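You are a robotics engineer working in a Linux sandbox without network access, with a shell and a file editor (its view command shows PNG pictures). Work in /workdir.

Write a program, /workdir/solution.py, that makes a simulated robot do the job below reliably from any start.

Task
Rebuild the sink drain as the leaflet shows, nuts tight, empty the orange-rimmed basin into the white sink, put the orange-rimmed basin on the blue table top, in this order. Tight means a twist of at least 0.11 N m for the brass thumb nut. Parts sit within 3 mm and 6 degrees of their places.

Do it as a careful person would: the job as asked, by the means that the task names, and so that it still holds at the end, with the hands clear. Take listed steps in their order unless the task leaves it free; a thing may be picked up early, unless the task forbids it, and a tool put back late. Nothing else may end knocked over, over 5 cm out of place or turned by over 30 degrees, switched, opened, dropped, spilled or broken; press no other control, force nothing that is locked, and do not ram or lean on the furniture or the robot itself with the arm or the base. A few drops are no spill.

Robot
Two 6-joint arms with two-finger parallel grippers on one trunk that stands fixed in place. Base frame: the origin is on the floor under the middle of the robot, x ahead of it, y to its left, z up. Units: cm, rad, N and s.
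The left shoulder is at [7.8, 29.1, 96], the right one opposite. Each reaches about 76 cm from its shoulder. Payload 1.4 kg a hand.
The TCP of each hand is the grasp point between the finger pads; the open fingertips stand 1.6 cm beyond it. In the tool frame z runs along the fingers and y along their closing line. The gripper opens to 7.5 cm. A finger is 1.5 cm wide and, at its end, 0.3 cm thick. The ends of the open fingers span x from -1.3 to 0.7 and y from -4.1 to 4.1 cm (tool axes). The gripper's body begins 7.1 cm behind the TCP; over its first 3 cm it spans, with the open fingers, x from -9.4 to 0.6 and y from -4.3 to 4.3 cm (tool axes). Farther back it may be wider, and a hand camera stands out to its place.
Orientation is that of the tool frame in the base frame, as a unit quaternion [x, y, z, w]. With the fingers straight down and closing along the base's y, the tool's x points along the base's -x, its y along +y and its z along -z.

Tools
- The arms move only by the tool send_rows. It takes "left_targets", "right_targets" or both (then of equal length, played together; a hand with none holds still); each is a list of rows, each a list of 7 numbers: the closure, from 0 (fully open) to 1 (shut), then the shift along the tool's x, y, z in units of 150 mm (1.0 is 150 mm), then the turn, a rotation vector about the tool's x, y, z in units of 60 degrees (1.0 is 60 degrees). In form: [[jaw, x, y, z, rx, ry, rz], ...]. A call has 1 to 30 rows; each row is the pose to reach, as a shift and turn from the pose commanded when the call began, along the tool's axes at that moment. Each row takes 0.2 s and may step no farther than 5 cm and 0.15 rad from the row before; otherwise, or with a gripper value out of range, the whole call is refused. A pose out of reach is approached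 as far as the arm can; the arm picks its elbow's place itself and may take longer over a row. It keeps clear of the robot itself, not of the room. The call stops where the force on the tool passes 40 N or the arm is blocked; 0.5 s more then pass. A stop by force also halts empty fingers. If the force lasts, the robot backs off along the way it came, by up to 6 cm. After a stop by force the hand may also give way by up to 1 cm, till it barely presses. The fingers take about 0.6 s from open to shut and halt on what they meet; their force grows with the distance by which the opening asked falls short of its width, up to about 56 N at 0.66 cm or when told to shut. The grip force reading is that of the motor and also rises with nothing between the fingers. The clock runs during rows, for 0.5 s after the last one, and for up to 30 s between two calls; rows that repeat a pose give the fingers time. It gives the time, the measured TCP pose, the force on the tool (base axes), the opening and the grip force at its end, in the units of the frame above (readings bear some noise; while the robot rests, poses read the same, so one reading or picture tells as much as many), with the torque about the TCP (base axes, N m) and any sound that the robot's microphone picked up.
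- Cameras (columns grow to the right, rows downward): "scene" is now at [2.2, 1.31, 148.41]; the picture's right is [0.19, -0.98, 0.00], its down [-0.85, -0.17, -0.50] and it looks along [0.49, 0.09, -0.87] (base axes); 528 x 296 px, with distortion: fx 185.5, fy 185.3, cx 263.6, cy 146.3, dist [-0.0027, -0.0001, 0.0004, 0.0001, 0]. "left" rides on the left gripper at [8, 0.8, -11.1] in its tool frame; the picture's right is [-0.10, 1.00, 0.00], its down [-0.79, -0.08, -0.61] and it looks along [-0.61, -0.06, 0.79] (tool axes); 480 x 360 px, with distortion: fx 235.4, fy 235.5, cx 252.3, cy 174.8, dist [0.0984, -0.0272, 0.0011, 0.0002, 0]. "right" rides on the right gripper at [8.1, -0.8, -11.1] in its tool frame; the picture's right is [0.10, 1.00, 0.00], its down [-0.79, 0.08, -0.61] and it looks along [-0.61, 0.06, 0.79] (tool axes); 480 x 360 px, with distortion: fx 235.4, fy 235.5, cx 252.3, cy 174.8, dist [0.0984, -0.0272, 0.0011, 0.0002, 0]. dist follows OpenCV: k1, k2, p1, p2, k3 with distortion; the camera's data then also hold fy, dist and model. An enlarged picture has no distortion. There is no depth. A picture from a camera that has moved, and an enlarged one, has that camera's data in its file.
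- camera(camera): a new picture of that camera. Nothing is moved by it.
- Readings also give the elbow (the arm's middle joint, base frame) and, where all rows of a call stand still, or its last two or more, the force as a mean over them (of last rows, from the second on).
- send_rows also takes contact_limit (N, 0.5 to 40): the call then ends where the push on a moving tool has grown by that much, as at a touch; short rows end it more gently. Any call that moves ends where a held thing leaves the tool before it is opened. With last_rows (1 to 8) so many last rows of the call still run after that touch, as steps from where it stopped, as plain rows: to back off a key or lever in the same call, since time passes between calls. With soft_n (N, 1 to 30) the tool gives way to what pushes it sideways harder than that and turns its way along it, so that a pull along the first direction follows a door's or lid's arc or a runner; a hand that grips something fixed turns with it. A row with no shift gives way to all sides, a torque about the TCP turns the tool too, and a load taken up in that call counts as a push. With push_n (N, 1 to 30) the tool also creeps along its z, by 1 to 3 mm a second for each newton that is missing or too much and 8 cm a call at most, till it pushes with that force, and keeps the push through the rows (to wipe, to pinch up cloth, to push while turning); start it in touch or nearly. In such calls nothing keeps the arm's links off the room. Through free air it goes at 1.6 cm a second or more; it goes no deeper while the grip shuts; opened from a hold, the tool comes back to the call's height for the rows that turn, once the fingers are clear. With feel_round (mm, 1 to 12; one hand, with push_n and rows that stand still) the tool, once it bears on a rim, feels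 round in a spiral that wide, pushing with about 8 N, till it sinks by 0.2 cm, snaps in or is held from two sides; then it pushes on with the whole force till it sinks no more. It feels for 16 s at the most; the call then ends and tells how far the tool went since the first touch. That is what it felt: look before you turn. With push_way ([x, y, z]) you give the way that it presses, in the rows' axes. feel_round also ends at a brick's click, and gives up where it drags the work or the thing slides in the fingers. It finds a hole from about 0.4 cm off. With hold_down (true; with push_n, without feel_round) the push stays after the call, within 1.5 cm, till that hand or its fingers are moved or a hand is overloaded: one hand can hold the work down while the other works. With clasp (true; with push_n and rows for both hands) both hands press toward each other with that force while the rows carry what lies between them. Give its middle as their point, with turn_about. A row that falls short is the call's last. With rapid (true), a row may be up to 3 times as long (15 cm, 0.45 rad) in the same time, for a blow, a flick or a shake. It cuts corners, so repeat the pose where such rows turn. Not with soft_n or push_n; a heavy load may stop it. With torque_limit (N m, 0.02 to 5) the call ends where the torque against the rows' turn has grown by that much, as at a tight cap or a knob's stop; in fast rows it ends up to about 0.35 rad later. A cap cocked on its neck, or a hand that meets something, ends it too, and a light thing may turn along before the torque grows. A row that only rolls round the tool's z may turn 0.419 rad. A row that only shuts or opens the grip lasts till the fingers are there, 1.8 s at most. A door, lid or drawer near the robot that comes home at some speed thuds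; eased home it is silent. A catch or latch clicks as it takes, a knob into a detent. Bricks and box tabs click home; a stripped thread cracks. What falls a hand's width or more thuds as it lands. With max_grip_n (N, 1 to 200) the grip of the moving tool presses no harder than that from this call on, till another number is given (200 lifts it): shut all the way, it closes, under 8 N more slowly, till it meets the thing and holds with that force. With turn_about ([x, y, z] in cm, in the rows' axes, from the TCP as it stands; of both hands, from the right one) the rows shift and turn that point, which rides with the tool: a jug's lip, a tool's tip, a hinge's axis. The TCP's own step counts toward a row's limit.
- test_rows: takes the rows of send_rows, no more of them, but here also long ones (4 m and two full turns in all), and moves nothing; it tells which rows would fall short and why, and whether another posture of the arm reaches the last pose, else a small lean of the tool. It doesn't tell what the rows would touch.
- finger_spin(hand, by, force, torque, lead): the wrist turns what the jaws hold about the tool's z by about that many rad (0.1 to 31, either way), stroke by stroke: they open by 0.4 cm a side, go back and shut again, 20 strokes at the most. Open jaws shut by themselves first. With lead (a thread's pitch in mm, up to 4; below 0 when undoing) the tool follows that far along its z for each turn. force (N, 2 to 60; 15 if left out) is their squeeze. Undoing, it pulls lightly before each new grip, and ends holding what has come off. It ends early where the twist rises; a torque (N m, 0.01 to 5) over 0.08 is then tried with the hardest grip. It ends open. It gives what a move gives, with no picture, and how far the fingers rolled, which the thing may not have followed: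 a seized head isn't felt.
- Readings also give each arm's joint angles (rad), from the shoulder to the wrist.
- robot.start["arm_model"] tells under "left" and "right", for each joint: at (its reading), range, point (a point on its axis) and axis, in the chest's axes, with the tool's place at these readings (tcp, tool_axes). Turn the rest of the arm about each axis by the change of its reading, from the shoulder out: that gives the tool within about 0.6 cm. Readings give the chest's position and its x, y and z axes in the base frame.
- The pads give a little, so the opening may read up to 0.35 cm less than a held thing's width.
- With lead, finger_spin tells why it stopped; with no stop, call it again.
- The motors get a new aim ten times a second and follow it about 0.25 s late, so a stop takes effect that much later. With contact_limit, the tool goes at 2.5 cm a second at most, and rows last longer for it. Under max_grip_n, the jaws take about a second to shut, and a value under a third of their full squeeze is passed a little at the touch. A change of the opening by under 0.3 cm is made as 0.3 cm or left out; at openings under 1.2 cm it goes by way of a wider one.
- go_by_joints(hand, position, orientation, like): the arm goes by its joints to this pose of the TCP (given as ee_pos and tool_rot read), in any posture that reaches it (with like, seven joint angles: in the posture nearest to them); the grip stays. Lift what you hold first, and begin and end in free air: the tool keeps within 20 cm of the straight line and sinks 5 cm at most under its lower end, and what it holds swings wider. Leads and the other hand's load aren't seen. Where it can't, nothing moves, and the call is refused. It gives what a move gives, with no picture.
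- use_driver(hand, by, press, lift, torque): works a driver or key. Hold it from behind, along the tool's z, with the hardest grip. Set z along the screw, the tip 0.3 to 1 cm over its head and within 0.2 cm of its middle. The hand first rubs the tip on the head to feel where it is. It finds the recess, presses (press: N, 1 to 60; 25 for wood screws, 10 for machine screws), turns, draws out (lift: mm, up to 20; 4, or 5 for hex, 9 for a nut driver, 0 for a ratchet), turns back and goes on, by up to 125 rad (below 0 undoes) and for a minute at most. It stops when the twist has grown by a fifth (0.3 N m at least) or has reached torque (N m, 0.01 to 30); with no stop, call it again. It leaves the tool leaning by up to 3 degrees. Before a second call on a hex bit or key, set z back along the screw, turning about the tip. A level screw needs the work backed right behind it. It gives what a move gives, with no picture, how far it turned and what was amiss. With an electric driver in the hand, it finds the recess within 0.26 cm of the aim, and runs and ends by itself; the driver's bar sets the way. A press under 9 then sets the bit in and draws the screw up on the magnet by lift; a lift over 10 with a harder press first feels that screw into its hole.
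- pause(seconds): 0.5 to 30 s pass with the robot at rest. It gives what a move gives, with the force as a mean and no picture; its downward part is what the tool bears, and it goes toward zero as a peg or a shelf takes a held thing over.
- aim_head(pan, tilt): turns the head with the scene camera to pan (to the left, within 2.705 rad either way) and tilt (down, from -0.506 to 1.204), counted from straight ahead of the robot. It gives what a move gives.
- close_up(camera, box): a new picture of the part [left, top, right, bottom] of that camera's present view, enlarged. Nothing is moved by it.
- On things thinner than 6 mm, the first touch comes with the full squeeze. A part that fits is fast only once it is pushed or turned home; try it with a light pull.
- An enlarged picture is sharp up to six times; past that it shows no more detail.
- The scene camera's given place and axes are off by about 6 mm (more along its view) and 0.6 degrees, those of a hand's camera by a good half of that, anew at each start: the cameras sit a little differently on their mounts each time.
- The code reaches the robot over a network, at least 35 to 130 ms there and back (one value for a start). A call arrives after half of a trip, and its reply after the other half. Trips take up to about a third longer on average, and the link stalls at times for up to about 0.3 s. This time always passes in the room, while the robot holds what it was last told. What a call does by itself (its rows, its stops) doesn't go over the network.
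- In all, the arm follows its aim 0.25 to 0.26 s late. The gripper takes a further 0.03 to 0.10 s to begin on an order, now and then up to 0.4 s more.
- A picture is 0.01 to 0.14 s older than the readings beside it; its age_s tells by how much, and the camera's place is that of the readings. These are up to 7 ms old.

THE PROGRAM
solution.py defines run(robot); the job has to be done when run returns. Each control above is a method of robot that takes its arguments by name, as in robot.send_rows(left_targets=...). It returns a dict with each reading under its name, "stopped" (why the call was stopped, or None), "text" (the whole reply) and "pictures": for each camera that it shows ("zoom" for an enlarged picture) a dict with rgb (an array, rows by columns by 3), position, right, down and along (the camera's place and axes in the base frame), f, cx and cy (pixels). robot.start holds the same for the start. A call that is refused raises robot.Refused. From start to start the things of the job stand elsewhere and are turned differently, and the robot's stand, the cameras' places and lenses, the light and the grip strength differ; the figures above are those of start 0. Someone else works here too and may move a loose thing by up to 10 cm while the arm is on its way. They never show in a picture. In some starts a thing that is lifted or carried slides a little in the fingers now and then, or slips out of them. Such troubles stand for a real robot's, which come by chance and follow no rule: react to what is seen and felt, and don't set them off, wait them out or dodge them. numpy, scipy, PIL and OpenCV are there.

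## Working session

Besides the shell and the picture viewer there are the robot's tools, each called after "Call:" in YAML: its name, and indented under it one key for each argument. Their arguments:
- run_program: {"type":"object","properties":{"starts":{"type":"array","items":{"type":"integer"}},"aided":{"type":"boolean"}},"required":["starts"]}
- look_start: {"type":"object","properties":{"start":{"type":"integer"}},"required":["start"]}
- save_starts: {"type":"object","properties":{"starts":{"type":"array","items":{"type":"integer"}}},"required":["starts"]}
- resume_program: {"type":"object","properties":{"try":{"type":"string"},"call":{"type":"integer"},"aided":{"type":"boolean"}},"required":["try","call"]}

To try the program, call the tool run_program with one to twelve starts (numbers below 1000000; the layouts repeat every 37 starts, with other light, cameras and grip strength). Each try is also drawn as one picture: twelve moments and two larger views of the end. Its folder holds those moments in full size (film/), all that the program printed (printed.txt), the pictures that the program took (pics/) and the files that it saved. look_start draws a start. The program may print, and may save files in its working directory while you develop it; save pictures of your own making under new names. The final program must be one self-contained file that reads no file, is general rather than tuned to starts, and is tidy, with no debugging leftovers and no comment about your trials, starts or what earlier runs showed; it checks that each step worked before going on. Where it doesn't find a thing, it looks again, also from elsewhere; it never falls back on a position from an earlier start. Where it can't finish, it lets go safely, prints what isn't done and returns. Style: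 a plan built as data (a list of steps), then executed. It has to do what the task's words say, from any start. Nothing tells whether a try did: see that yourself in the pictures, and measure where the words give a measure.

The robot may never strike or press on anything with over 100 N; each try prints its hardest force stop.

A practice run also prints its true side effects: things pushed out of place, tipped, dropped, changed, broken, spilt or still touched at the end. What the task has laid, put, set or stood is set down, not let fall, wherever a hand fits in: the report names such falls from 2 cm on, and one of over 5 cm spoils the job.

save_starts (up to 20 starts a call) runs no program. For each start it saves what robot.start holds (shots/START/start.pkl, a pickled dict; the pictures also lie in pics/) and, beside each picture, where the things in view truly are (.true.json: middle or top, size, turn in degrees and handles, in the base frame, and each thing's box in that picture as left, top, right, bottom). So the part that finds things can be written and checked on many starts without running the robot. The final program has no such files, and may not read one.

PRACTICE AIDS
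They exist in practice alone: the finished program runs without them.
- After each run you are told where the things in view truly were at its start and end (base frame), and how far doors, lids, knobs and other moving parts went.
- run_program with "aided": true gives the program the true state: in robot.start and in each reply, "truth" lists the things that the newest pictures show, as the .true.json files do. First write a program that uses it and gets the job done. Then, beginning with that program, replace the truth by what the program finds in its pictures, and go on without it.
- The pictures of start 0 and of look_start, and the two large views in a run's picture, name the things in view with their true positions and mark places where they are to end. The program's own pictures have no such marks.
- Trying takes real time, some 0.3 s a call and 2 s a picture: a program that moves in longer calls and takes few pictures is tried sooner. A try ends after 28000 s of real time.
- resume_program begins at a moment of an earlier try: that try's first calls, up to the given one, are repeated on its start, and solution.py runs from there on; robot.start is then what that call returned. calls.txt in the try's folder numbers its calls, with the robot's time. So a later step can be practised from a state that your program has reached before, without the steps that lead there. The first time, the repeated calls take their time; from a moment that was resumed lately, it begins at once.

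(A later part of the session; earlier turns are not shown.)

```bash
cd /workdir/dev; cat src/a_base.py src/b_vision.py
```

```text
"""Rebuild a sink drain from its loose parts, then empty a basin into the sink.

Lengths are in cm and angles in rad, in the robot's base frame.  The arms do not stand where they
are read to, so each is first calibrated on the drain with its own camera, and every grip and fit
is aimed by matching the known circles of the parts to the edges in that camera's pictures.
"""
from dataclasses import dataclass

import cv2
import numpy as np
from scipy.optimize import least_squares
from scipy.spatial import ConvexHull
from scipy.spatial.transform import Rotation

# ------------------------------------------------------------------ the workplace

TABLE_Z = 74.0
RIM_Z = 74.4
FLOOR_Z = 67.0                          # of the sink, level with the drain's flange
SINK_INNER = np.array([19.3, 15.2])     # half sizes about the drain
SINK_OUTER = np.array([21.3, 17.2])
TABLE_FROM = np.array([-24.0, -64.0])   # the top's corners, from the drain
TABLE_TO = np.array([46.0, 64.0])
LEAFLET_X = 22.5                        # its foot, from the drain
FLANGE_RADIUS = 5.6
STUD_RADIUS = 3.9                       # of the circle on which the two studs stand
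STUD_TOP = 1.05
BASIN_TOP = 85.6
UP = np.array([0.0, 0.0, 1.0])


class Trouble(Exception):
    """A step did not work out."""


# ------------------------------------------------------------------ geometry

def rot_x(a):
    c, s = np.cos(a), np.sin(a)
    return np.array([[1, 0, 0], [0, c, -s], [0, s, c]])


def rot_y(a):
    c, s = np.cos(a), np.sin(a)
    return np.array([[c, 0, s], [0, 1, 0], [-s, 0, c]])


def rot_z(a):
    c, s = np.cos(a), np.sin(a)
    return np.array([[c, -s, 0], [s, c, 0], [0, 0, 1]])


def turn(vector):
    return cv2.Rodrigues(np.asarray(vector, float))[0]


def turn_of(matrix):
    return Rotation.from_matrix(matrix).as_rotvec()


def norm(v):
    return float(np.linalg.norm(v))


def unit(v):
    return np.asarray(v, float) / np.linalg.norm(v, axis=-1, keepdims=True)


def wrap(angle, period=2 * np.pi):
    return (angle + period / 2) % period - period / 2


def ramp(x, zero, one):
    return np.clip((x - zero) / (one - zero), 0, 1)


def swing(a, b):
    """The smallest rotation that takes direction a to direction b."""
    axis = np.cross(a, b)
    return turn(axis / max(norm(axis), 1e-12) * np.arctan2(norm(axis), a @ b))


def circle(radius, z=0.0, n=48):
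    a = np.arange(n) * 2 * np.pi / n
    return np.c_[radius * np.cos(a), radius * np.sin(a), np.full(n, z)]


class Pose:
    """A place p and axes R."""

    def __init__(self, p=(0, 0, 0), R=None):
        self.p = np.array(p, float)
        self.R = np.eye(3) if R is None else np.array(R, float)

    def __matmul__(self, other):
        return Pose(self.p + self.R @ other.p, self.R @ other.R)

    def __call__(self, points):
        return np.asarray(points, float) @ self.R.T + self.p

    def inverse(self):
        return Pose(-self.R.T @ self.p, self.R.T)

    def shifted(self, by):
        return Pose(self.p + by, self.R)

    def turned(self, R, about):
        return Pose(about + R @ (self.p - about), R @ self.R)

    def towards(self, other, share):
        return Pose(self.p + share * (other.p - self.p), turn(share * turn_of(other.R @ self.R.T)) @ self.R)

    @property
    def axis(self):
        return self.R[:, 2]

    @property
    def tilt(self):
        return float(np.arccos(np.clip(self.R[2, 2], -1, 1)))


# ------------------------------------------------------------------ kinematics

SIDE = {"left": 1, "right": -1}
JOINT_LOW = np.array([-2.583, -1.536, 0.035, -1.536, 0.035, -2.059])
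JOINT_HIGH = np.array([3.019, 2.059, 3.054, 1.536, 3.107, 2.059])
SHOULDER_OUT = 2.0
UPPER_ARM = 26.4
FOREARM = np.array([24.5, 0.0, 6.0])
WRIST_LINK = 7.4
WRIST_TO_TCP = np.array([-4.4, 0.0, -16.63])
FINGERS_DOWN = np.diag([-1.0, 1.0, -1.0])
STRAIGHT_ELBOW = np.arctan2(FOREARM[2], FOREARM[0])


def arm_root(side):
    return np.array([6.0, 30.0 * side, 96.0])


def chain(side, q):
    """The joints' places and axes, and the tool's pose, at joint angles q."""
    R = rot_z(-side * q[0])
    points = [arm_root(side)]
    points.append(points[-1] + SHOULDER_OUT * R[:, 0])
    points.append(points[-1] + R @ rot_y(q[1]) @ (UPPER_ARM * UP))
    points.append(points[-1] + R @ rot_y(q[1] + q[2] - np.pi / 2) @ FOREARM)
    axes = [-side * UP, R[:, 1], R[:, 1], R[:, 1]]
    R = R @ rot_y(q[1] + q[2] + q[3] - np.pi)
    points += [points[-1] - WRIST_LINK * R[:, 2]] * 2
    axes.append(side * R[:, 0])
    R = R @ rot_x(side * (q[4] - np.pi / 2))
    axes.append(side * R[:, 2])
    R = R @ rot_z(side * q[5])
    return np.array(points), np.array(axes), Pose(points[-1] + R @ WRIST_TO_TCP, R @ FINGERS_DOWN)


def forward(side, q):
    return chain(side, q)[2]


def inverse(side, pose):
    """The joint angles that give the tool this pose, or None."""
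    R = pose.R @ FINGERS_DOWN
    wrist = pose.p - R @ WRIST_TO_TCP - arm_root(side)
    heading = np.arctan2(wrist[1], wrist[0])
    R = rot_z(-heading) @ R
    pitch, roll, spin = np.arctan2(R[0, 2], R[2, 2]), np.arcsin(np.clip(-R[1, 2], -1, 1)), np.arctan2(R[1, 0], R[1, 1])
    out = np.hypot(wrist[0], wrist[1]) - SHOULDER_OUT + WRIST_LINK * np.sin(pitch)
    up = wrist[2] + WRIST_LINK * np.cos(pitch)
    fore = norm(FOREARM)
    cosine = (out ** 2 + up ** 2 - UPPER_ARM ** 2 - fore ** 2) / (2 * UPPER_ARM * fore)
    if abs(cosine) > 1:
        return None
    bend = np.arccos(cosine)
    shoulder = np.arctan2(out, up) - np.arctan2(fore * np.sin(bend), UPPER_ARM + fore * cosine)
    elbow = bend + STRAIGHT_ELBOW
    return np.array([-side * heading, shoulder, elbow, pitch + np.pi - shoulder - elbow,
                     side * roll + np.pi / 2, side * spin])


def joint_room(q):
    """How far the joints are from their ends and the elbow from being straight."""
    if q is None:
        return -1.0
    return float(min((q - JOINT_LOW).min(), (JOINT_HIGH - q).min(), 0.5 * (q[2] - STRAIGHT_ELBOW - 0.15)))


def weight_moments(side, q):
    """Roughly what the arm's own weight loads each joint with, in N m."""
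    points, axes, tool = chain(side, q)
    places = np.array([points[1], (points[1] + points[2]) / 2, (points[2] + points[3]) / 2, points[3], points[4],
                       (2 * points[4] + tool.p) / 3])
    masses = np.array([0.0, 1.4, 1.0, 0.45, 0.4, 0.8])
    beyond = np.cumsum(masses[::-1])[::-1]
    lever = np.cumsum((masses[:, None] * places)[::-1], 0)[::-1] - beyond[:, None] * points
    return 0.098 * (lever[:, 0] * axes[:, 1] - lever[:, 1] * axes[:, 0])


def hand_axes(heading, lean):
    """Fingers down, closing across the heading, their tips leaning along it."""
    return rot_z(heading) @ rot_y(-lean) @ FINGERS_DOWN


def heading_of(pose):
    return float(np.arctan2(-pose.R[0, 1], pose.R[1, 1]))


# ------------------------------------------------------------------ the gripper's shape

FULL_GAP = 7.5
TIP = np.array([0.0, 0.0, 1.6])         # middle of the fingers' ends, in the tool frame
FINGER_SECTIONS = [(1.6, -0.65, 0.7, 0.3), (0.1, -2.05, 0.71, 0.5), (-0.9, -2.95, 0.72, 0.72),
                   (-3.4, -5.3, 0.78, 1.6), (-6.7, -9.5, 0.85, 2.4)]        # z, x from, x to, thickness


def finger_corners(gap, which):
    return np.array([[x, which * (gap / 2 + t), z] for z, x0, x1, thick in FINGER_SECTIONS
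                     for x in (x0, x1) for t in (0, thick)])


def hand_solids(gap):
    """The fingers and the gripper's body as convex solids: rows of planes, in the tool frame."""
    body = [[x, y, z] for x in (-9.6, 0.9) for y in (-6.5, 6.5) for z in (-6.7, -16.0)]
    solids = [np.array(body)]
    for which in (-1, 1):
        corners = finger_corners(gap, which)
        solids += [corners[:12], corners[8:]]
    return [ConvexHull(s).equations for s in solids]


def hidden_by(solids, eye, points):
    """Which points are hidden from the eye by one of the convex solids."""
    hidden = np.zeros(len(points), bool)
    for planes in solids:
        start = planes[:, :3] @ eye + planes[:, 3] - 0.04
        slope = (points - eye) @ planes[:, :3].T
        reach = -start / np.where(np.abs(slope) < 1e-9, 1e-9, slope)
        enter = np.where(slope < 0, reach, -np.inf).max(1)
        leave = np.where(slope >= 0, reach, np.inf).min(1)
        hidden |= (enter < leave) & (enter < 1) & (leave > 0)
    return hidden


def hand_points(gap):
    """Points on the outside of the fingers, the gripper's body and the camera, in the tool frame."""
    points = []
    for which in (-1, 1):
        corners = finger_corners(gap, which).reshape(-1, 4, 3)
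        points += [a + share * (b - a) for a, b in zip(corners, corners[1:]) for share in (0, 0.33, 0.67)]
    points.append([[x, y, z] for x in (-9.6, -4.4, 0.9) for y in (-6.5, -3, 0, 3, 6.5) for z in (-6.7, -9.5)])
    points.append([[8 + x, y, -11.1 + z] for x, z in ((1.9, 0), (-1.9, 0), (0, 1.9)) for y in (-2.1, 0, 2.1)])
    return np.vstack(points)


# ------------------------------------------------------------------ pictures

class View:
    """A picture with its camera's pose and lens."""

    def __init__(self, picture, white=None):
        self.raw = cv2.GaussianBlur(picture["rgb"].astype(np.float32), (0, 0), 0.9)
        self.height, self.width = self.raw.shape[:2]
        axes = np.array([picture["right"], picture["down"], picture["along"]], float).T
        self.read = Pose(picture["position"], Rotation.from_matrix(axes).as_matrix())
        self.camera = self.read
        self.focal = np.array([picture["f"], picture.get("fy", picture["f"])], float)
        self.middle = np.array([picture["cx"], picture["cy"]], float)
        self.distortion = np.array(picture.get("dist", np.zeros(5)), float)
        self.joints = self.tool = self.solids = None
        self.balance(np.full(3, 170.0) if white is None else white)

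    def balance(self, white):
        self.image = ((self.raw + 3) / white).astype(np.float32)

    def pixels(self, points):
        inside = (np.asarray(points, float) - self.camera.p) @ self.camera.R
        depth = np.maximum(inside[..., 2], 1e-3)
        x, y = inside[..., 0] / depth, inside[..., 1] / depth
        r = np.minimum(x * x + y * y, 2.5)
        k1, k2, p1, p2, k3 = self.distortion
        grow = 1 + r * (k1 + r * (k2 + r * k3))
        return np.stack([x * grow + 2 * p1 * x * y + p2 * (r + 2 * x * x),
                         y * grow + 2 * p2 * x * y + p1 * (r + 2 * y * y)], -1) * self.focal + self.middle

    def rays(self, pixels):
        pixels = np.asarray(pixels, float)
        plain = ((pixels - self.middle) / self.focal).reshape(-1, 1, 2)
        if self.distortion.any():
            plain = cv2.undistortPoints(plain, np.eye(3), self.distortion)
        rays = np.c_[plain.reshape(-1, 2), np.ones(len(plain))] @ self.camera.R.T
        return rays.reshape(pixels.shape[:-1] + (3,))

    def on_level(self, pixels, z):
        rays = self.rays(pixels)
        return self.camera.p + rays * ((z - self.camera.p[2]) / np.minimum(rays[..., 2:], -1e-3))

    def colours(self, pixels):
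        grid = np.asarray(pixels, np.float32)
        flat = grid if grid.ndim == 3 else grid.reshape(1, -1, 2)
        found = cv2.remap(self.image, flat[..., 0], flat[..., 1], cv2.INTER_LINEAR, borderMode=cv2.BORDER_REPLICATE)
        return found.reshape(grid.shape[:-1] + (3,))

    def within(self, pixels, border=2):
        u, v = pixels[..., 0], pixels[..., 1]
        return (u >= border) & (v >= border) & (u < self.width - 1 - border) & (v < self.height - 1 - border)

    def sees(self, points):
        """Which points lie in the picture, and not behind the camera's own hand."""
        seen = self.within(self.pixels(points))
        if self.solids is not None:
            to_tool = self.tool.inverse()
            seen &= ~hidden_by(self.solids, to_tool(self.camera.p), to_tool(points))
        return seen

    def scale(self, point):
        """Pixels for each cm at that point."""
        return self.focal[0] / max(1.0, (point - self.camera.p) @ self.camera.axis)

    def box_round(self, points, zoom=6.0):
        """The box to enlarge to have these points in it."""
        pixels = self.pixels(points)
        size = np.array([self.width, self.height], float)
        low, high = np.clip(pixels.min(0), 0, size), np.clip(pixels.max(0), 0, size)
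        half = size / 2 * np.clip(((high - low) / size).max(), 1 / zoom, 1)
        middle = np.clip((low + high) / 2, half, size - half)
        return [float(x) for x in np.r_[middle - half, middle + half]]


def hue(colours):
    """Redness and blueness against green, and brightness, of white-balanced colours."""
    red, green, blue = colours[..., 0], colours[..., 1], colours[..., 2]
    return np.log(red / green), np.log(blue / green), (red + green + blue) / 3


def looks_like(kind, colours):
    """From 0 to 1, how well the colours suit that kind of thing."""
    red, blue, bright = hue(colours)
    if kind == "cup":
        return ramp(red, -0.33, -0.55) * ramp(blue, 0.25, 0.1)
    if kind == "funnel":
        return ramp(blue, 0.3, 0.45)
    if kind == "sieve":
        return ramp(blue, -0.35, -0.6) * ramp(red, 0.6, 0.45)
    if kind == "nut":
        return ramp(blue, -0.12, -0.3) * ramp(red, 0.6, 0.45)
    if kind in ("ball", "basin"):
        return ramp(red, 0.3, 0.55)
    if kind == "grate":
        return ramp(blue, -0.02, -0.07) * ramp(blue, -0.45, -0.3) * ramp(bright, 0.25, 0.4) * ramp(np.abs(red), 0.2, 0.12)
    if kind == "ring":
        return ramp(bright, 0.34, 0.22) * ramp(np.abs(red), 0.35, 0.22) * ramp(np.abs(blue), 0.35, 0.22)
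    return ramp(np.abs(red), 0.22, 0.14) * ramp(np.abs(blue), 0.22, 0.14)


# ------------------------------------------------------------------ fitting round things to a picture

@dataclass(frozen=True)
class Rim:
    """A circle of a thing; its own surface lies inside (1) or outside (-1) of it."""
    radius: float
    z: float
    solid: int = 1
    arc: str = "all"        # or the half "near" to or "far" from the camera, or where it is the "outline"


RIMS = {
    "cup": [Rim(2.01, 4.0), Rim(1.755, 4.0, -1)],
    "ball": [],
    "ring": [Rim(2.9, 0.13, 1, "near"), Rim(2.89, 0.67, 1, "far"), Rim(2.44, 0.77, -1, "near"),
             Rim(2.4, 0.03, -1, "far")],
    "funnel": [Rim(2.89, 3.4), Rim(2.2, 3.4, -1), Rim(2.89, 2.7, 1, "near")],
    "sieve": [Rim(2.9, 1.5), Rim(1.78, 1.5, -1), Rim(2.89, 0.98, 1, "near")],
    "grate": [Rim(4.7, 0.3), Rim(4.7, 0.02, 1, "near")],
    "nut": [Rim(0.88, 1.4), Rim(0.26, 1.4, -1), Rim(0.885, 0.0, 1, "near")],
    "drain": [Rim(FLANGE_RADIUS, 0.0), Rim(4.82, -0.08), Rim(3.03, -0.62)],
}
BALL_RADIUS = 1.08


@dataclass
class Fit:
    pose: Pose
    support: float          # the share of the visible outline at which an edge was found
    seen: float             # the share of the outline that is visible
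    weight: np.ndarray      # what the edges tell of place and tilt, as an information matrix
    error: float

    def good(self, support=0.6, seen=0.3):
        return self.support >= support and self.seen >= seen


def outline(kind, pose, eye, rims=None):
    """Points of the thing's edges, tangents and directions into its surface, in its own frame."""
    eye = pose.inverse()(eye)
    if kind == "ball":
        sight = eye - BALL_RADIUS * UP
        ring = circle(1.0) @ swing(UP, unit(sight)).T
        sine = BALL_RADIUS / norm(sight)
        points = BALL_RADIUS * (UP + ring * np.sqrt(1 - sine ** 2) + unit(sight) * sine)
        return points, np.cross(unit(sight), ring), -ring
    points, tangents, inward = [], [], []
    for rim in rims or RIMS[kind]:
        out = circle(1.0, n=int(np.clip(24 + 16 * rim.radius, 24, 120)))
        facing = out @ eye - rim.radius
        out = out[{"all": np.ones(len(out), bool), "near": facing > 0.5, "far": facing < -0.5}[rim.arc]]
        points.append(out * rim.radius + rim.z * UP)
        tangents.append(np.cross(UP, out))
        inward.append(-rim.solid * out)
    return np.vstack(points), np.vstack(tangents), np.vstack(inward)


def edge_strengths(view, kind, pixels, normals, reach):
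    """Along each outward normal: how much each place looks like the thing's edge, and the gradient."""
    steps = np.arange(-reach - 2.5, reach + 2.6, 0.5)
    places = pixels[:, None] + normals[:, None] * steps[None, :, None]
    colours = view.colours(places)
    inner, outer = colours[:, :-10], colours[:, 10:]
    gradient = np.linalg.norm(colours[:, 6:-4] - colours[:, 4:-6], axis=-1)
    contrast = gradient / (np.linalg.norm(inner + outer, axis=-1) / 2 + 0.15)
    strength = np.tanh(contrast / 0.04) * looks_like(kind, inner) * view.within(places[:, 5:-5])
    ratio = outer.sum(-1) / inner.sum(-1)
    if kind == "drain":
        strength *= ramp(ratio, 1.0, 1.06) * looks_like(kind, outer)
    elif kind == "ring":
        strength *= ramp(ratio, 1.15, 1.5)
    elif kind == "ball":
        strength *= 1 - 0.9 * looks_like(kind, outer)
    peak = np.zeros(gradient.shape, bool)
    peak[:, 1:-1] = (gradient[:, 1:-1] >= gradient[:, :-2]) & (gradient[:, 1:-1] > gradient[:, 2:])
    before, after = np.roll(gradient, 1, 1), np.roll(gradient, -1, 1)
    fine = 0.25 * np.clip((before - after) / np.minimum(before - 2 * gradient + after, -1e-9), -1, 1)
    return strength * peak, steps[5:-5] + fine


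def fit(view, kind, guess, spread, tilt=0.02, rims=None, mask=None):
    """Find the pose of a round thing near a guess; spread and tilt say how far off that may be."""
    sigma = np.r_[np.broadcast_to(spread, 3), tilt, tilt]
    dice = np.random.default_rng(0)
    state = np.zeros(5)

    def posed(x):
        return Pose(guess.p + x[:3], turn(guess.R @ [x[3], x[4], 0]) @ guess.R)

    first = float(np.clip(2.5 * sigma[:3].max() * view.scale(guess.p), 4, 40))
    result = Fit(guess, 0.0, 0.0, np.zeros((5, 5)), np.inf)
    for stage, reach in enumerate((first, max(4.0, first / 3), 3.0, 2.0)):
        pose = posed(state)
        points, tangents, inward = outline(kind, pose, view.camera.p, rims)
        seen = view.sees(pose(points))
        if mask is not None:
            seen &= mask(pose(points))
        if seen.sum() < 8:
            return result
        points, tangents, inward = points[seen], tangents[seen], inward[seen]
        pixels = view.pixels(pose(points))
        normals = unit(view.pixels(pose(points + 0.01 * tangents)) - pixels)[:, ::-1] * [1, -1]
        normals *= -np.sign(((view.pixels(pose(points + 0.01 * inward)) - pixels) * normals).sum(1))[:, None]
        slope = np.stack([((view.pixels(posed(state + 1e-3 * e)(points)) - pixels) * normals).sum(1)
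                          for e in np.eye(5)], 1) * 1e3 * sigma
        strength, offset = edge_strengths(view, kind, pixels, normals, np.ceil(reach))
        rows, columns = np.nonzero(strength > 0.15)
        if len(rows) < 6:
            return result
        prior, step = state / sigma, np.zeros(5)
        if stage < 2:
            odds = strength[rows, columns] ** 2
            picks = dice.choice(len(rows), (600, 4), p=odds / odds.sum())
            a, b = slope[rows[picks]], offset[rows[picks], columns[picks]]
            steps = np.linalg.solve(a.transpose(0, 2, 1) @ a + 0.3 * np.eye(5),
                                    a.transpose(0, 2, 1) @ b[..., None] - 0.3 * prior[:, None])[..., 0]
            steps[0] = 0
            near = np.max([np.roll(strength, k, 1) * np.exp(-(k / 4.0) ** 2) for k in range(-6, 7)], 0)
            index = np.round(2 * (steps @ slope.T + np.ceil(reach))).astype(int)
            inside = (index >= 0) & (index < near.shape[1])
            score = (near[np.arange(len(near)), np.clip(index, 0, near.shape[1] - 1)] * inside).sum(1)
            step = steps[np.argmax(score - 0.7 * ((steps + prior) ** 2).sum(1))]
        for width in (2.0, 1.5, 1.0, 1.0, 0.8):
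            pull = strength * np.exp(-0.5 * ((offset - (slope @ step)[:, None]) / width) ** 2)
            best = pull.argmax(1)
            weight, wanted = pull[np.arange(len(pull)), best], offset[np.arange(len(pull)), best]
            information = slope.T @ (slope * weight[:, None])
            step = np.linalg.solve(information + np.eye(5), slope.T @ (weight * wanted) - prior)
        state = state + step * sigma
    miss = np.abs(wanted - slope @ step)
    found = (weight > 0.15) & (miss < 1.2)
    return Fit(posed(state), float(found.mean()), float(seen.mean()), information / np.outer(sigma, sigma),
               float(np.median(miss[found])) if found.any() else np.inf)


def blobs(view, mask, z):
    """For each patch of a mask: its middle on the level z, its area and its hull's area in cm^2."""
    count, labels, stats, _ = cv2.connectedComponentsWithStats(mask.astype(np.uint8))
    found = []
    for k in range(1, count):
        if stats[k, cv2.CC_STAT_AREA] < 6:
            continue
        left, top, width, height = stats[k, :4]
        patch = np.argwhere(labels[top:top + height, left:left + width] == k)[:, ::-1] + [left, top]
        moments = cv2.moments(cv2.convexHull(patch.astype(np.int32)))
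        if moments["m00"] < 2:
            continue
        middle = np.array([moments["m10"], moments["m01"]]) / moments["m00"]
        if view.rays(middle)[2] > -0.05:
            continue
        place = view.on_level(middle, z)
        squares = view.scale(place) ** 2 / (unit(place - view.camera.p) @ view.camera.axis)
        found.append((place, len(patch) / squares, max(moments["m00"], len(patch)) / squares))
    return found


def finger_corner(view, which, gap):
    """The pixel of the outer corner of a dark finger's end against a brighter ground, or None."""
    ends = view.tool([[0.7, which * (gap / 2 + y), z] for y, z in ((0.3, 1.6), (0.5, 0.1), (0.0, 1.6))])
    corner, back, inner = view.pixels(ends)
    steps = np.arange(-1.2, 1.2, 0.008) * view.scale(ends[0])
    places = corner + np.stack(np.meshgrid(steps, steps), -1)
    score = 1.0
    for along, other, shares in ((back - corner, inner - corner, np.linspace(0.1, 0.8, 8)),
                                 (inner - corner, back - corner, np.linspace(0.3, 0.7, 3))):
        out = unit(along)[::-1] * [1.2, -1.2]
        out *= -np.sign(out @ other)
        sides = [[hue(view.colours(places + share * along + way * out))[2] for share in shares] for way in (1, -1)]
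        score = score * np.clip(np.log(np.divide(*sides)), 0, None).mean(0) * ramp(np.mean(sides[1], 0), 0.9, 0.7)
    if score.max() < 0.02:
        return None
    best = places[np.unravel_index(score.argmax(), score.shape)]
    weights = np.clip(score - 0.8 * score.max(), 0, None) * (np.linalg.norm(places - best, axis=-1) < 4)
    return np.tensordot(weights, places, 2) / weights.sum()


def find_flange(view, around, reach):
    """The middle of a dark disc on the sink's white floor, and that white; None if there is none."""
    step = 0.4
    x, y = np.meshgrid(*[np.arange(-reach - 9, reach + 9, step)] * 2, indexing="ij")
    places = np.stack([x + around[0], y + around[1], np.full(x.shape, FLOOR_Z)], -1)
    seen = view.sees(places.reshape(-1, 3)).reshape(x.shape).astype(np.float32)
    colours = view.colours(view.pixels(places))
    red, blue, bright = hue(colours)
    level = (np.log(bright) - 2 * np.maximum(0, blue - red - 0.25)).astype(np.float32)
    u, v = np.meshgrid(*[np.arange(-21, 22) * step] * 2, indexing="ij")
    radius, angle = np.hypot(u, v), np.arctan2(v, u)

    def mean(where):
        kernel = (where / where.sum()).astype(np.float32)
        share = cv2.filter2D(seen, -1, kernel, borderType=cv2.BORDER_CONSTANT)
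        return cv2.filter2D(level * seen, -1, kernel, borderType=cv2.BORDER_CONSTANT) / (share + 1e-6), share

    contrasts = []
    for k in range(8):
        sector = np.abs(wrap(angle - k * np.pi / 4)) < np.pi / 8
        (inner, inner_seen), (outer, outer_seen) = (mean(sector & (radius > low) & (radius < high))
                                                    for low, high in ((3.8, 5.4), (6.0, 7.6)))
        contrasts.append(np.where(np.minimum(inner_seen, outer_seen) > 0.4, np.minimum(outer - inner, 0.5), 0))
    score = np.sort(contrasts, 0)[1:].mean(0) * (np.maximum(np.abs(x), np.abs(y)) <= reach)
    best = np.unravel_index(score.argmax(), score.shape)
    if score[best] < 0.2:
        return None
    distance = np.linalg.norm(places - places[best], axis=-1)
    floor = view.pixels(places[(distance > 6.5) & (distance < 9) & (seen > 0)]).round().astype(int)
    whites = view.raw[floor[:, 1], floor[:, 0]] + 3
    return places[best], whites[whites.sum(1) >= np.median(whites.sum(1))].mean(0)



def stud_scores(view, drain, angles, radius=STUD_RADIUS):
    """For each direction, how well the sides of two studs that stand along it show."""
    scores = np.zeros(len(angles))
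    for way in (0, np.pi):
        feet = drain(radius * np.c_[np.cos(angles + way), np.sin(angles + way), 0 * angles])
        across = unit(np.cross(UP, feet - view.camera.p))[:, None]
        middles = feet[:, None] + np.linspace(0.0, 0.8, 9)[:, None] * UP
        seen = view.sees(middles.reshape(-1, 3)).reshape(middles.shape[:2])
        for side in (-1, 1):
            inner, outer = (np.log(hue(view.colours(view.pixels(middles + side * r * across)))[2]) for r in (0.21, 0.29))
            scores += (np.tanh(np.abs(inner - outer) / 0.15) * seen).mean(1)
    return scores


def peak(places, scores):
    """Where the scores are highest, finer than their steps."""
    best = scores.argmax()
    weights = np.clip(scores - (0.8 * scores[best] + 0.2 * np.median(scores)), 0, None)
    weights[np.abs(np.arange(len(scores)) - best) > 12] = 0
    return float(weights @ places / max(weights.sum(), 1e-9))


def find_holes(view, grate, near=None):
    """The direction in which the grate's two holes lie, or None."""
    angles = np.arange(-1.7, 1.7, 0.01) if near is None else near + np.arange(-0.3, 0.3, 0.005)
    scores, count = np.zeros(len(angles)), np.zeros(len(angles))
    for way in (0, np.pi):
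        middles = np.c_[STUD_RADIUS * np.cos(angles + way), STUD_RADIUS * np.sin(angles + way), 0.16 + 0 * angles]
        inner, outer = (Pose(grate.p, swing(UP, grate.axis))(middles[:, None] + shape)
                        for shape in (np.vstack([circle(0.1, n=4), circle(0.22, n=10)]), circle(0.56, 0.14, 14)))
        seen = view.sees(outer.reshape(-1, 3)).reshape(outer.shape[:2]).mean(1) > 0.7
        plate = np.median(view.colours(view.pixels(outer)), 1)
        scores += seen * np.linalg.norm(np.log(view.colours(view.pixels(inner)) / plate[:, None]), axis=-1).mean(1)
        count += seen
    scores /= np.maximum(count, 1) ** 0.5
    return peak(angles, scores) if scores.max() > max(0.2, 2.5 * np.median(scores)) else None
```

```bash
cd /workdir/dev; cat src/c_hand.py src/d_site.py
```

```text
# ------------------------------------------------------------------ an arm with its hand and camera

class Hand:
    """Moves one arm in true coordinates, and learns how these differ from its readings."""

    # joint zeros, shift of the whole arm, give under weight, camera's shift and turn
    SPREAD = np.r_[0.03, 0.03, 0.03, 0.06, 0.06, 0.08, [2.0] * 3, 0.002, 0.003, 0.01, 0.01, [0.4] * 3, [0.006] * 3]

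    def __init__(self, link, name):
        self.link, self.name, self.side = link, name, SIDE[name]
        self.errors = np.zeros(len(self.SPREAD))
        self.mount = self.reading().inverse() @ View(link.first["pictures"][name]).read
        self.white = None
        self.sightings = []
        self.tip_in_camera = None
        self.command = self.reading()
        self.lag = np.zeros(6)
        self.closure = float(np.clip(1 - self.gap / FULL_GAP, 0, 1))
        self.goal = self.pose()

    # ---- readings and the model

    def reading(self):
        last = self.link.last
        return Pose(last[self.name + "_ee_pos"], Rotation.from_quat(last[self.name + "_tool_rot"]).as_matrix())

    @property
    def gap(self):
        return float(self.link.last[self.name + "_finger_gap"])

    @property
    def grip_force(self):
        return float(self.link.last[self.name + "_grasp_force"])

    @property
    def force(self):
        return np.array(self.link.last[self.name + "_force"], float)

    def joints(self):
        return np.delete(np.array(self.link.last[self.name + "_joint angles"], float), 2)

    def joints_at(self, reading):
        """Joint angles for a pose near the present one, also where the elbow is nearly straight."""
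        q = self.joints()
        for _ in range(4):
            points, axes, pose = chain(self.side, q)
            jacobian = np.vstack([np.cross(axes, pose.p - points).T, 20 * axes.T])
            miss = np.r_[reading.p - pose.p, 20 * turn_of(reading.R @ pose.R.T)]
            q = q + np.linalg.solve(jacobian.T @ jacobian + 0.01 * np.eye(6), jacobian.T @ miss)
        return q

    def joint_errors(self, moments, errors):
        return errors[:6] + np.r_[0, errors[9:13] * moments[1:5], 0]

    def true_pose(self, q, errors=None, moments=None):
        errors = self.errors if errors is None else errors
        moments = weight_moments(self.side, q) if moments is None else moments
        return forward(self.side, q + self.joint_errors(moments, errors)).shifted(errors[6:9])

    def true_mount(self, errors=None):
        errors = self.errors if errors is None else errors
        return Pose(self.mount.p + errors[13:16], turn(errors[16:19]) @ self.mount.R)

    def pose(self):
        return self.true_pose(self.joints_at(self.reading()))

    def joints_for(self, pose):
        q = inverse(self.side, pose.shifted(-self.errors[6:9]))
        return None if q is None else q - self.joint_errors(weight_moments(self.side, q), self.errors)

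    def room(self, pose):
        return joint_room(self.joints_for(pose))

    def bearing(self, point):
        """The heading from the arm's root to a point."""
        return float(np.arctan2(point[1] - 30.0 * self.side, point[0] - 6.0))

    # ---- pictures and calibration

    def look(self, around=None, zoom=4.0):
        """A picture of the hand's camera; enlarged round some points, if given."""
        if around is None:
            view = View(self.link.picture(self.name), self.white)
        else:
            whole = View(self.link.first["pictures"][self.name])
            whole.camera = self.pose() @ self.true_mount()
            view = View(self.link.picture(self.name, whole.box_round(around, zoom)), self.white)
        view.joints = self.joints_at(view.read @ self.mount.inverse())
        view.solids = hand_solids(self.gap)
        self.place(view)
        return view

    def place(self, view):
        view.tool = self.true_pose(view.joints)
        view.camera = view.tool @ self.true_mount()

    def find_tips(self):
        """Measure where the fingers' ends are for the camera, from two openings.  True if these agree."""
        seen = []
        for gap in (2.0, FULL_GAP):
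            self.set_gap(gap, rows=3)
            view = self.look(self.pose()([[0.7, y, z] for y in (-4.8, 4.8) for z in (3.5, -1.0)]))
            for which in (-1, 1):
                end = finger_corner(view, which, self.gap)
                if end is None:
                    return False
                seen.append((which, self.gap, (end - view.middle) / view.focal))

        def misses(x):
            ends = np.array([x[:3] + self.mount.R.T @ [0.7, which * (gap / 2 + x[3]), 0.0]
                             for which, gap, _ in seen])
            slant = np.array([[0, which * gap / 2 * x[4]] for which, gap, _ in seen])
            return np.r_[(ends[:, :2] + slant - ends[:, 2:] * [ray for *_, ray in seen]).ravel(), (x[3] - 0.3) * 0.1]

        found = least_squares(misses, np.r_[self.mount.inverse()(TIP), 0.3, 0.0])
        if np.abs(found.fun).max() > 0.04 or norm(self.mount(found.x[:3]) - TIP) > 1.6:
            return False
        self.tip_in_camera = found.x[:3]
        return True

    def note(self, view, found, z, is_drain):
        """Keep a sighting of an upright thing that stands on the level z."""
        unmodelled = np.diag([0.12, 0.12, 0.12, 0.006, 0.006]) ** 2
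        covariance = np.linalg.inv(found.weight / 4 + np.diag([1e-3, 1e-3, 1e-3, 1.0, 1.0])) + unmodelled
        used = [0, 1, 2, 3, 4] if is_drain else [2, 3, 4]
        whiten = np.linalg.inv(np.linalg.cholesky(covariance[np.ix_(used, used)]))
        self.sightings.append((view.joints, weight_moments(self.side, view.joints),
                               view.camera.inverse() @ found.pose, z, used, whiten))

    def calibrate(self, drain):
        """Fit the arm's errors to all sightings so far."""
        home = inverse(self.side, Pose([35.0, 15.0 * self.side, 85.0], FINGERS_DOWN))
        home_moments, home_place = weight_moments(self.side, home), forward(self.side, home).p

        def misses(x):
            errors = x * self.SPREAD
            mount = self.true_mount(errors)
            out = [x, (self.true_pose(home, errors, home_moments).p - home_place) / [1.6, 1.6, 0.6]]
            if self.tip_in_camera is not None:
                out.append((mount(self.tip_in_camera) - TIP) / 0.01)
            for q, moments, seen, z, used, whiten in self.sightings:
                thing = self.true_pose(q, errors, moments) @ mount @ seen
                miss = np.r_[thing.p - [drain[0], drain[1], z], -thing.axis[1], thing.axis[0]]
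                out.append(whiten @ miss[used])
            return np.concatenate(out)

        self.errors = least_squares(misses, self.errors / self.SPREAD, loss="soft_l1", f_scale=2.0,
                                    max_nfev=15).x * self.SPREAD
        self.goal = self.pose()

    # ---- moving

    def send(self, readings, **options):
        """Send poses, given as they should read, to the arm.  True if none was cut short."""
        for first in range(0, len(readings), 30):
            start, rows = self.command, []
            for wanted in readings[first:first + 30]:
                self.command = Pose(wanted.p + self.lag[:3], turn(self.lag[3:]) @ wanted.R)
                step = start.inverse() @ self.command
                rows.append([self.closure] + [float(x) for x in np.r_[step.p / 15, turn_of(step.R) * 3 / np.pi]])
            reply = self.link.call("send_rows", **{self.name + "_targets": rows}, **options)
            if "lies on the row's line" in reply["text"]:
                way = self.command.p - start.p
                share = (self.reading().p - start.p) @ way / max(way @ way, 1e-6)
                self.command, self.goal = start.towards(self.command, np.clip(share, 0, 1)), self.pose()
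                return False
            if reply["stopped"] or "out of reach" in reply["text"]:
                self.resume()
                return False
        return True

    def resume(self):
        """After the robot has moved the arm by itself, count from where it is."""
        self.command, self.lag, self.goal = self.reading(), np.zeros(6), self.pose()

    def aimed_at(self):
        return Pose(self.command.p - self.lag[:3], turn(-self.lag[3:]) @ self.command.R)

    def reading_for(self, pose):
        q = self.joints_for(pose)
        if q is None:
            raise Trouble("a pose is out of the %s arm's reach" % self.name)
        return forward(self.side, q)

    def follow(self, poses, speed=12.0, rest=0, **options):
        """Go through true poses on straight lines, at speed cm/s."""
        readings, last = [], self.aimed_at()
        for pose in poses:
            wanted = self.reading_for(pose)
            count = int(max(norm(wanted.p - last.p) / (0.2 * speed),
                            norm(turn_of(wanted.R @ last.R.T)) / min(0.12, 0.015 * speed))) + 1
            readings += [last.towards(wanted, (k + 1) / count) for k in range(count)]
            last = wanted
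        self.goal = poses[-1]
        return self.send(readings + [last] * rest, **options)

    def move(self, pose, speed=12.0, rest=0, **options):
        return self.follow([pose], speed, rest, **options)

    def way_to(self, pose):
        """The poses that the hand passes when all joints turn evenly to a pose."""
        start, end = self.joints_at(self.aimed_at()), self.joints_for(pose)
        if joint_room(end) < -0.05:
            raise Trouble("a pose is out of the %s arm's reach" % self.name)
        count = int(max(np.abs(end - start).max() / 0.08, norm(pose.p - self.goal.p) / 2.5)) + 1
        return [self.true_pose(start + (end - start) * k / count) for k in range(1, count)] + [pose]

    def sweep(self, pose, lowest, speed=16.0):
        """Go to a pose by the joints, the fingers' ends staying above a height on the way."""
        for _ in range(3):
            poses = self.way_to(pose)
            for k, on_way in enumerate(poses[:-1]):
                raised = on_way.shifted(UP * max(0.0, lowest - on_way(TIP)[2]))
                if self.room(raised) > -0.05:
                    poses[k] = raised
            if self.follow(poses, speed):
                return True
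        return False

    def settle(self, pose=None, within=0.06, tries=4, sideways=False):
        """Nudge the command until the readings say that the hand is at the pose."""
        if pose is not None:
            self.move(pose, 6.0, rest=1)
        wanted = self.reading_for(self.goal)
        for attempt in range(tries + 1):
            now = self.reading()
            miss = np.r_[wanted.p - now.p, turn_of(wanted.R @ now.R.T)]
            if sideways:
                miss[2] = 0.0
            if attempt == tries or (norm(miss[:3]) < within and norm(miss[3:]) < 0.008 + 0.05 * within):
                return norm(miss[:3])
            self.lag += np.clip(0.8 * miss, [-1.5] * 3 + [-0.05] * 3, [1.5] * 3 + [0.05] * 3)
            if not self.send([wanted] * 2):
                return norm(miss[:3])

    def press(self, pose, limit=12.0, speed=2.5):
        """Go straight to a pose till something is in the way.  Gives how much of the way is left."""
        for _ in range(4):
            if self.move(pose, speed, rest=1, contact_limit=limit) or norm(self.force) > 0.3 * limit:
                break
        return float(self.pose()(TIP)[2] - pose(TIP)[2])

    def set_gap(self, gap, rows=2, **options):
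        self.closure = float(np.clip(1 - gap / FULL_GAP, 0, 1))
        return self.send([self.aimed_at()] * rows, **options)


class Link:
    """The robot, with its latest readings."""

    def __init__(self, robot):
        self.robot, self.first, self.last = robot, robot.start, robot.start

    def call(self, control, **arguments):
        try:
            reply = getattr(self.robot, control)(**arguments)
        except self.robot.Refused as refusal:
            raise Trouble("%s was refused: %s" % (control, refusal)) from None
        if "left_ee_pos" in reply:
            self.last = reply
        return reply

    def picture(self, camera, box=None):
        if box is None:
            return self.call("camera", camera=camera)["pictures"][camera]
        return self.call("close_up", camera=camera, box=box)["pictures"]["zoom"]


# ------------------------------------------------------------------ the robot at the sink

class Site:
    """The robot, and what it has learnt about where things are."""

    def __init__(self, robot):
        self.link = Link(robot)
        self.left, self.right = Hand(self.link, "left"), Hand(self.link, "right")
        self.drain = None
        self.white = None

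    # ---- getting about

    def raised(self, hand, pose, height):
        """The pose with the fingers' ends at a height at least, drawn in if the arm is too short for that."""
        pose = pose.shifted(UP * max(0.0, height - pose(TIP)[2]))
        inward = -rot_z(hand.bearing(pose.p))[:, 0]
        choices = [pose.shifted(d * inward) for d in np.arange(0, 8, 0.25)]
        choices += [choices[k].turned(turn(np.cross(UP, inward) * lean), choices[k](TIP))
                    for lean in (0.1, 0.2, 0.3, 0.45) for k in (0, 12, 24)]
        return next((choice for choice in choices if hand.room(choice) > 0), pose)

    def rise(self, hand, height):
        start = hand.goal
        if height > start(TIP)[2] + 0.05:
            heights = np.linspace(start(TIP)[2], height, int((height - start(TIP)[2]) / 2) + 2)[1:]
            hand.follow([self.raised(hand, start, z) for z in heights])

    def park(self, hand):
        """Swing an arm aside, out of the head's view and the other arm's way."""
        heading = 1.15 * hand.side
        pose = Pose(arm_root(hand.side) + 24 * rot_z(heading)[:, 0] + 2 * UP, hand_axes(heading, 0.0))
        if norm(hand.goal.p - pose.p) > 3:
            height = 83.0 if hand is self.left else 90.0
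            self.rise(hand, height)
            hand.sweep(pose, height, speed=20.0)

    def travel(self, hand, pose, below=0.0):
        """Go to a pose over whatever may stand in between; a held thing reaches below the fingers."""
        if norm((pose.p - hand.goal.p)[:2]) < 3 and norm(turn_of(pose.R @ hand.goal.R.T)) < 0.3:
            return hand.move(pose)
        self.park(self.right if hand is self.left else self.left)
        shape = np.vstack([hand_points(FULL_GAP), TIP])
        height = 0.0
        for on_way in [hand.goal] + hand.way_to(pose):
            points = on_way(shape)
            points[-1, 2] -= below
            height = max(height, on_way(TIP)[2] + (self.roof(points) + 2.0 - points[:, 2]).max())
        self.rise(hand, height)
        return hand.sweep(self.raised(hand, pose, height), height) and hand.move(pose)

    # ---- the head's camera

    def head_view(self, points=None):
        whole = View(self.link.picture("scene"), self.white)
        if points is None:
            return whole
        return View(self.link.picture("scene", whole.box_round(points)), self.white)

    def find_drain(self):
        """Find the drain with the head's camera, both arms being out of the way."""
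        self.park(self.left)
        self.park(self.right)
        for pan, tilt in ((0.15, 1.0), (-0.2, 0.9), (0.5, 0.9)):
            self.link.call("aim_head", pan=pan, tilt=tilt)
            view = self.head_view([[x, y, FLOOR_Z] for x in (22, 68) for y in (-28, 24)])
            found = find_flange(view, (45.0, -2.0), 22.0)
            if found is not None:
                self.drain, self.white = found
                view.balance(self.white)
                flange = fit(view, "drain", Pose(self.drain), (0.6, 0.6, 0.02), 0.01)
                if flange.good():
                    self.drain = np.r_[flange.pose.p[:2], FLOOR_Z]
                    return
        raise Trouble("the drain was not found")

    # ---- calibration

    def view_pose(self, hand, point, heading, elevation, distance, above=0.25):
        """The hand's pose from which its camera sees a point, an angle above the picture's middle."""
        sight = rot_z(heading) @ [np.cos(elevation), 0, -np.sin(elevation)]
        R = hand_axes(heading, np.pi / 2 - elevation + above - np.arccos(hand.mount.axis[2]))
        return Pose(point - distance * sight - R @ hand.mount.p, R)

    def calibrate(self, hand):
        """Look at the drain from several sides, and at the own fingers, to learn the arm's errors."""
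        for turned, elevation, distance in ((0.0, 0.85, 28), (0.9, 0.95, 24), (-0.9, 0.95, 24), (0.0, 0.7, 19),
                                            (0.4, 0.7, 22), (-0.4, 0.8, 30)):
            choices = (self.view_pose(hand, self.drain, hand.bearing(self.drain) + turned * share,
                                      elevation - lower, distance + farther)
                       for share in (1, 0.75, 0.5, 0.25) for lower in (0, 0.1, 0.2) for farther in (0, 3, 6))
            pose = next((p for p in choices if hand.room(p) > 0.1 and self.sink_clearance(p, FULL_GAP) > 2.0), None)
            if pose is None:
                continue
            self.travel(hand, pose)
            hand.move(pose, rest=2)
            rough = not hand.sightings
            view = hand.look(self.drain + circle(13.0 if rough else 7.5))
            spot = find_flange(view, self.drain, 7.0 if rough else 4.0)
            if spot is None:
                continue
            if hand.white is None:
                hand.white = spot[1]
                view.balance(hand.white)
            flange = fit(view, "drain", Pose(spot[0]), 0.9, 0.05)
            flange = fit(view, "drain", flange.pose, 0.9, 0.05)
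            if not flange.good(0.7, 0.5):
                continue
            if hand.tip_in_camera is None:
                hand.find_tips()
            hand.note(view, flange, FLOOR_Z, True)
            hand.calibrate(self.drain)
            if len(hand.sightings) >= 4 and hand.tip_in_camera is not None:
                return
        if len(hand.sightings) < 2 or hand.tip_in_camera is None:
            raise Trouble("the %s arm could not be calibrated" % hand.name)

    # ---- keeping clear

    def surface_z(self, points):
        """The height of the table, the sink's rim or its floor under points."""
        off = np.abs(np.asarray(points)[..., :2] - self.drain[:2])
        return np.where((off < SINK_INNER).all(-1), FLOOR_Z, np.where((off < SINK_OUTER).all(-1), RIM_Z, TABLE_Z))

    def roof(self, points):
        """How high things may reach near points: the parts in the sink or left of it, the basin to its right."""
        off = points[:, :2] - self.drain[:2]
        return np.where((np.abs(off) < SINK_INNER - 3).all(1), FLOOR_Z + 3.0,
                        np.where(off[:, 1] < -SINK_OUTER[1], BASIN_TOP + 1.0, TABLE_Z + 4.0))

    def sink_clearance(self, pose, gap):
        """How far the hand keeps from the table, the sink and the leaflet."""
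        points = pose(hand_points(gap))
        inside = (SINK_INNER - np.abs(points[:, :2] - self.drain[:2])).min(1)
        over = points[:, 2] - np.where(inside > -2.5, RIM_Z, TABLE_Z)
        clear = np.minimum(np.maximum(inside, over), points[:, 2] - FLOOR_Z)
        behind = self.drain[0] + LEAFLET_X + 0.3 * (points[:, 2] - TABLE_Z) - points[:, 0]
        return float(np.minimum(clear, behind).min())
```

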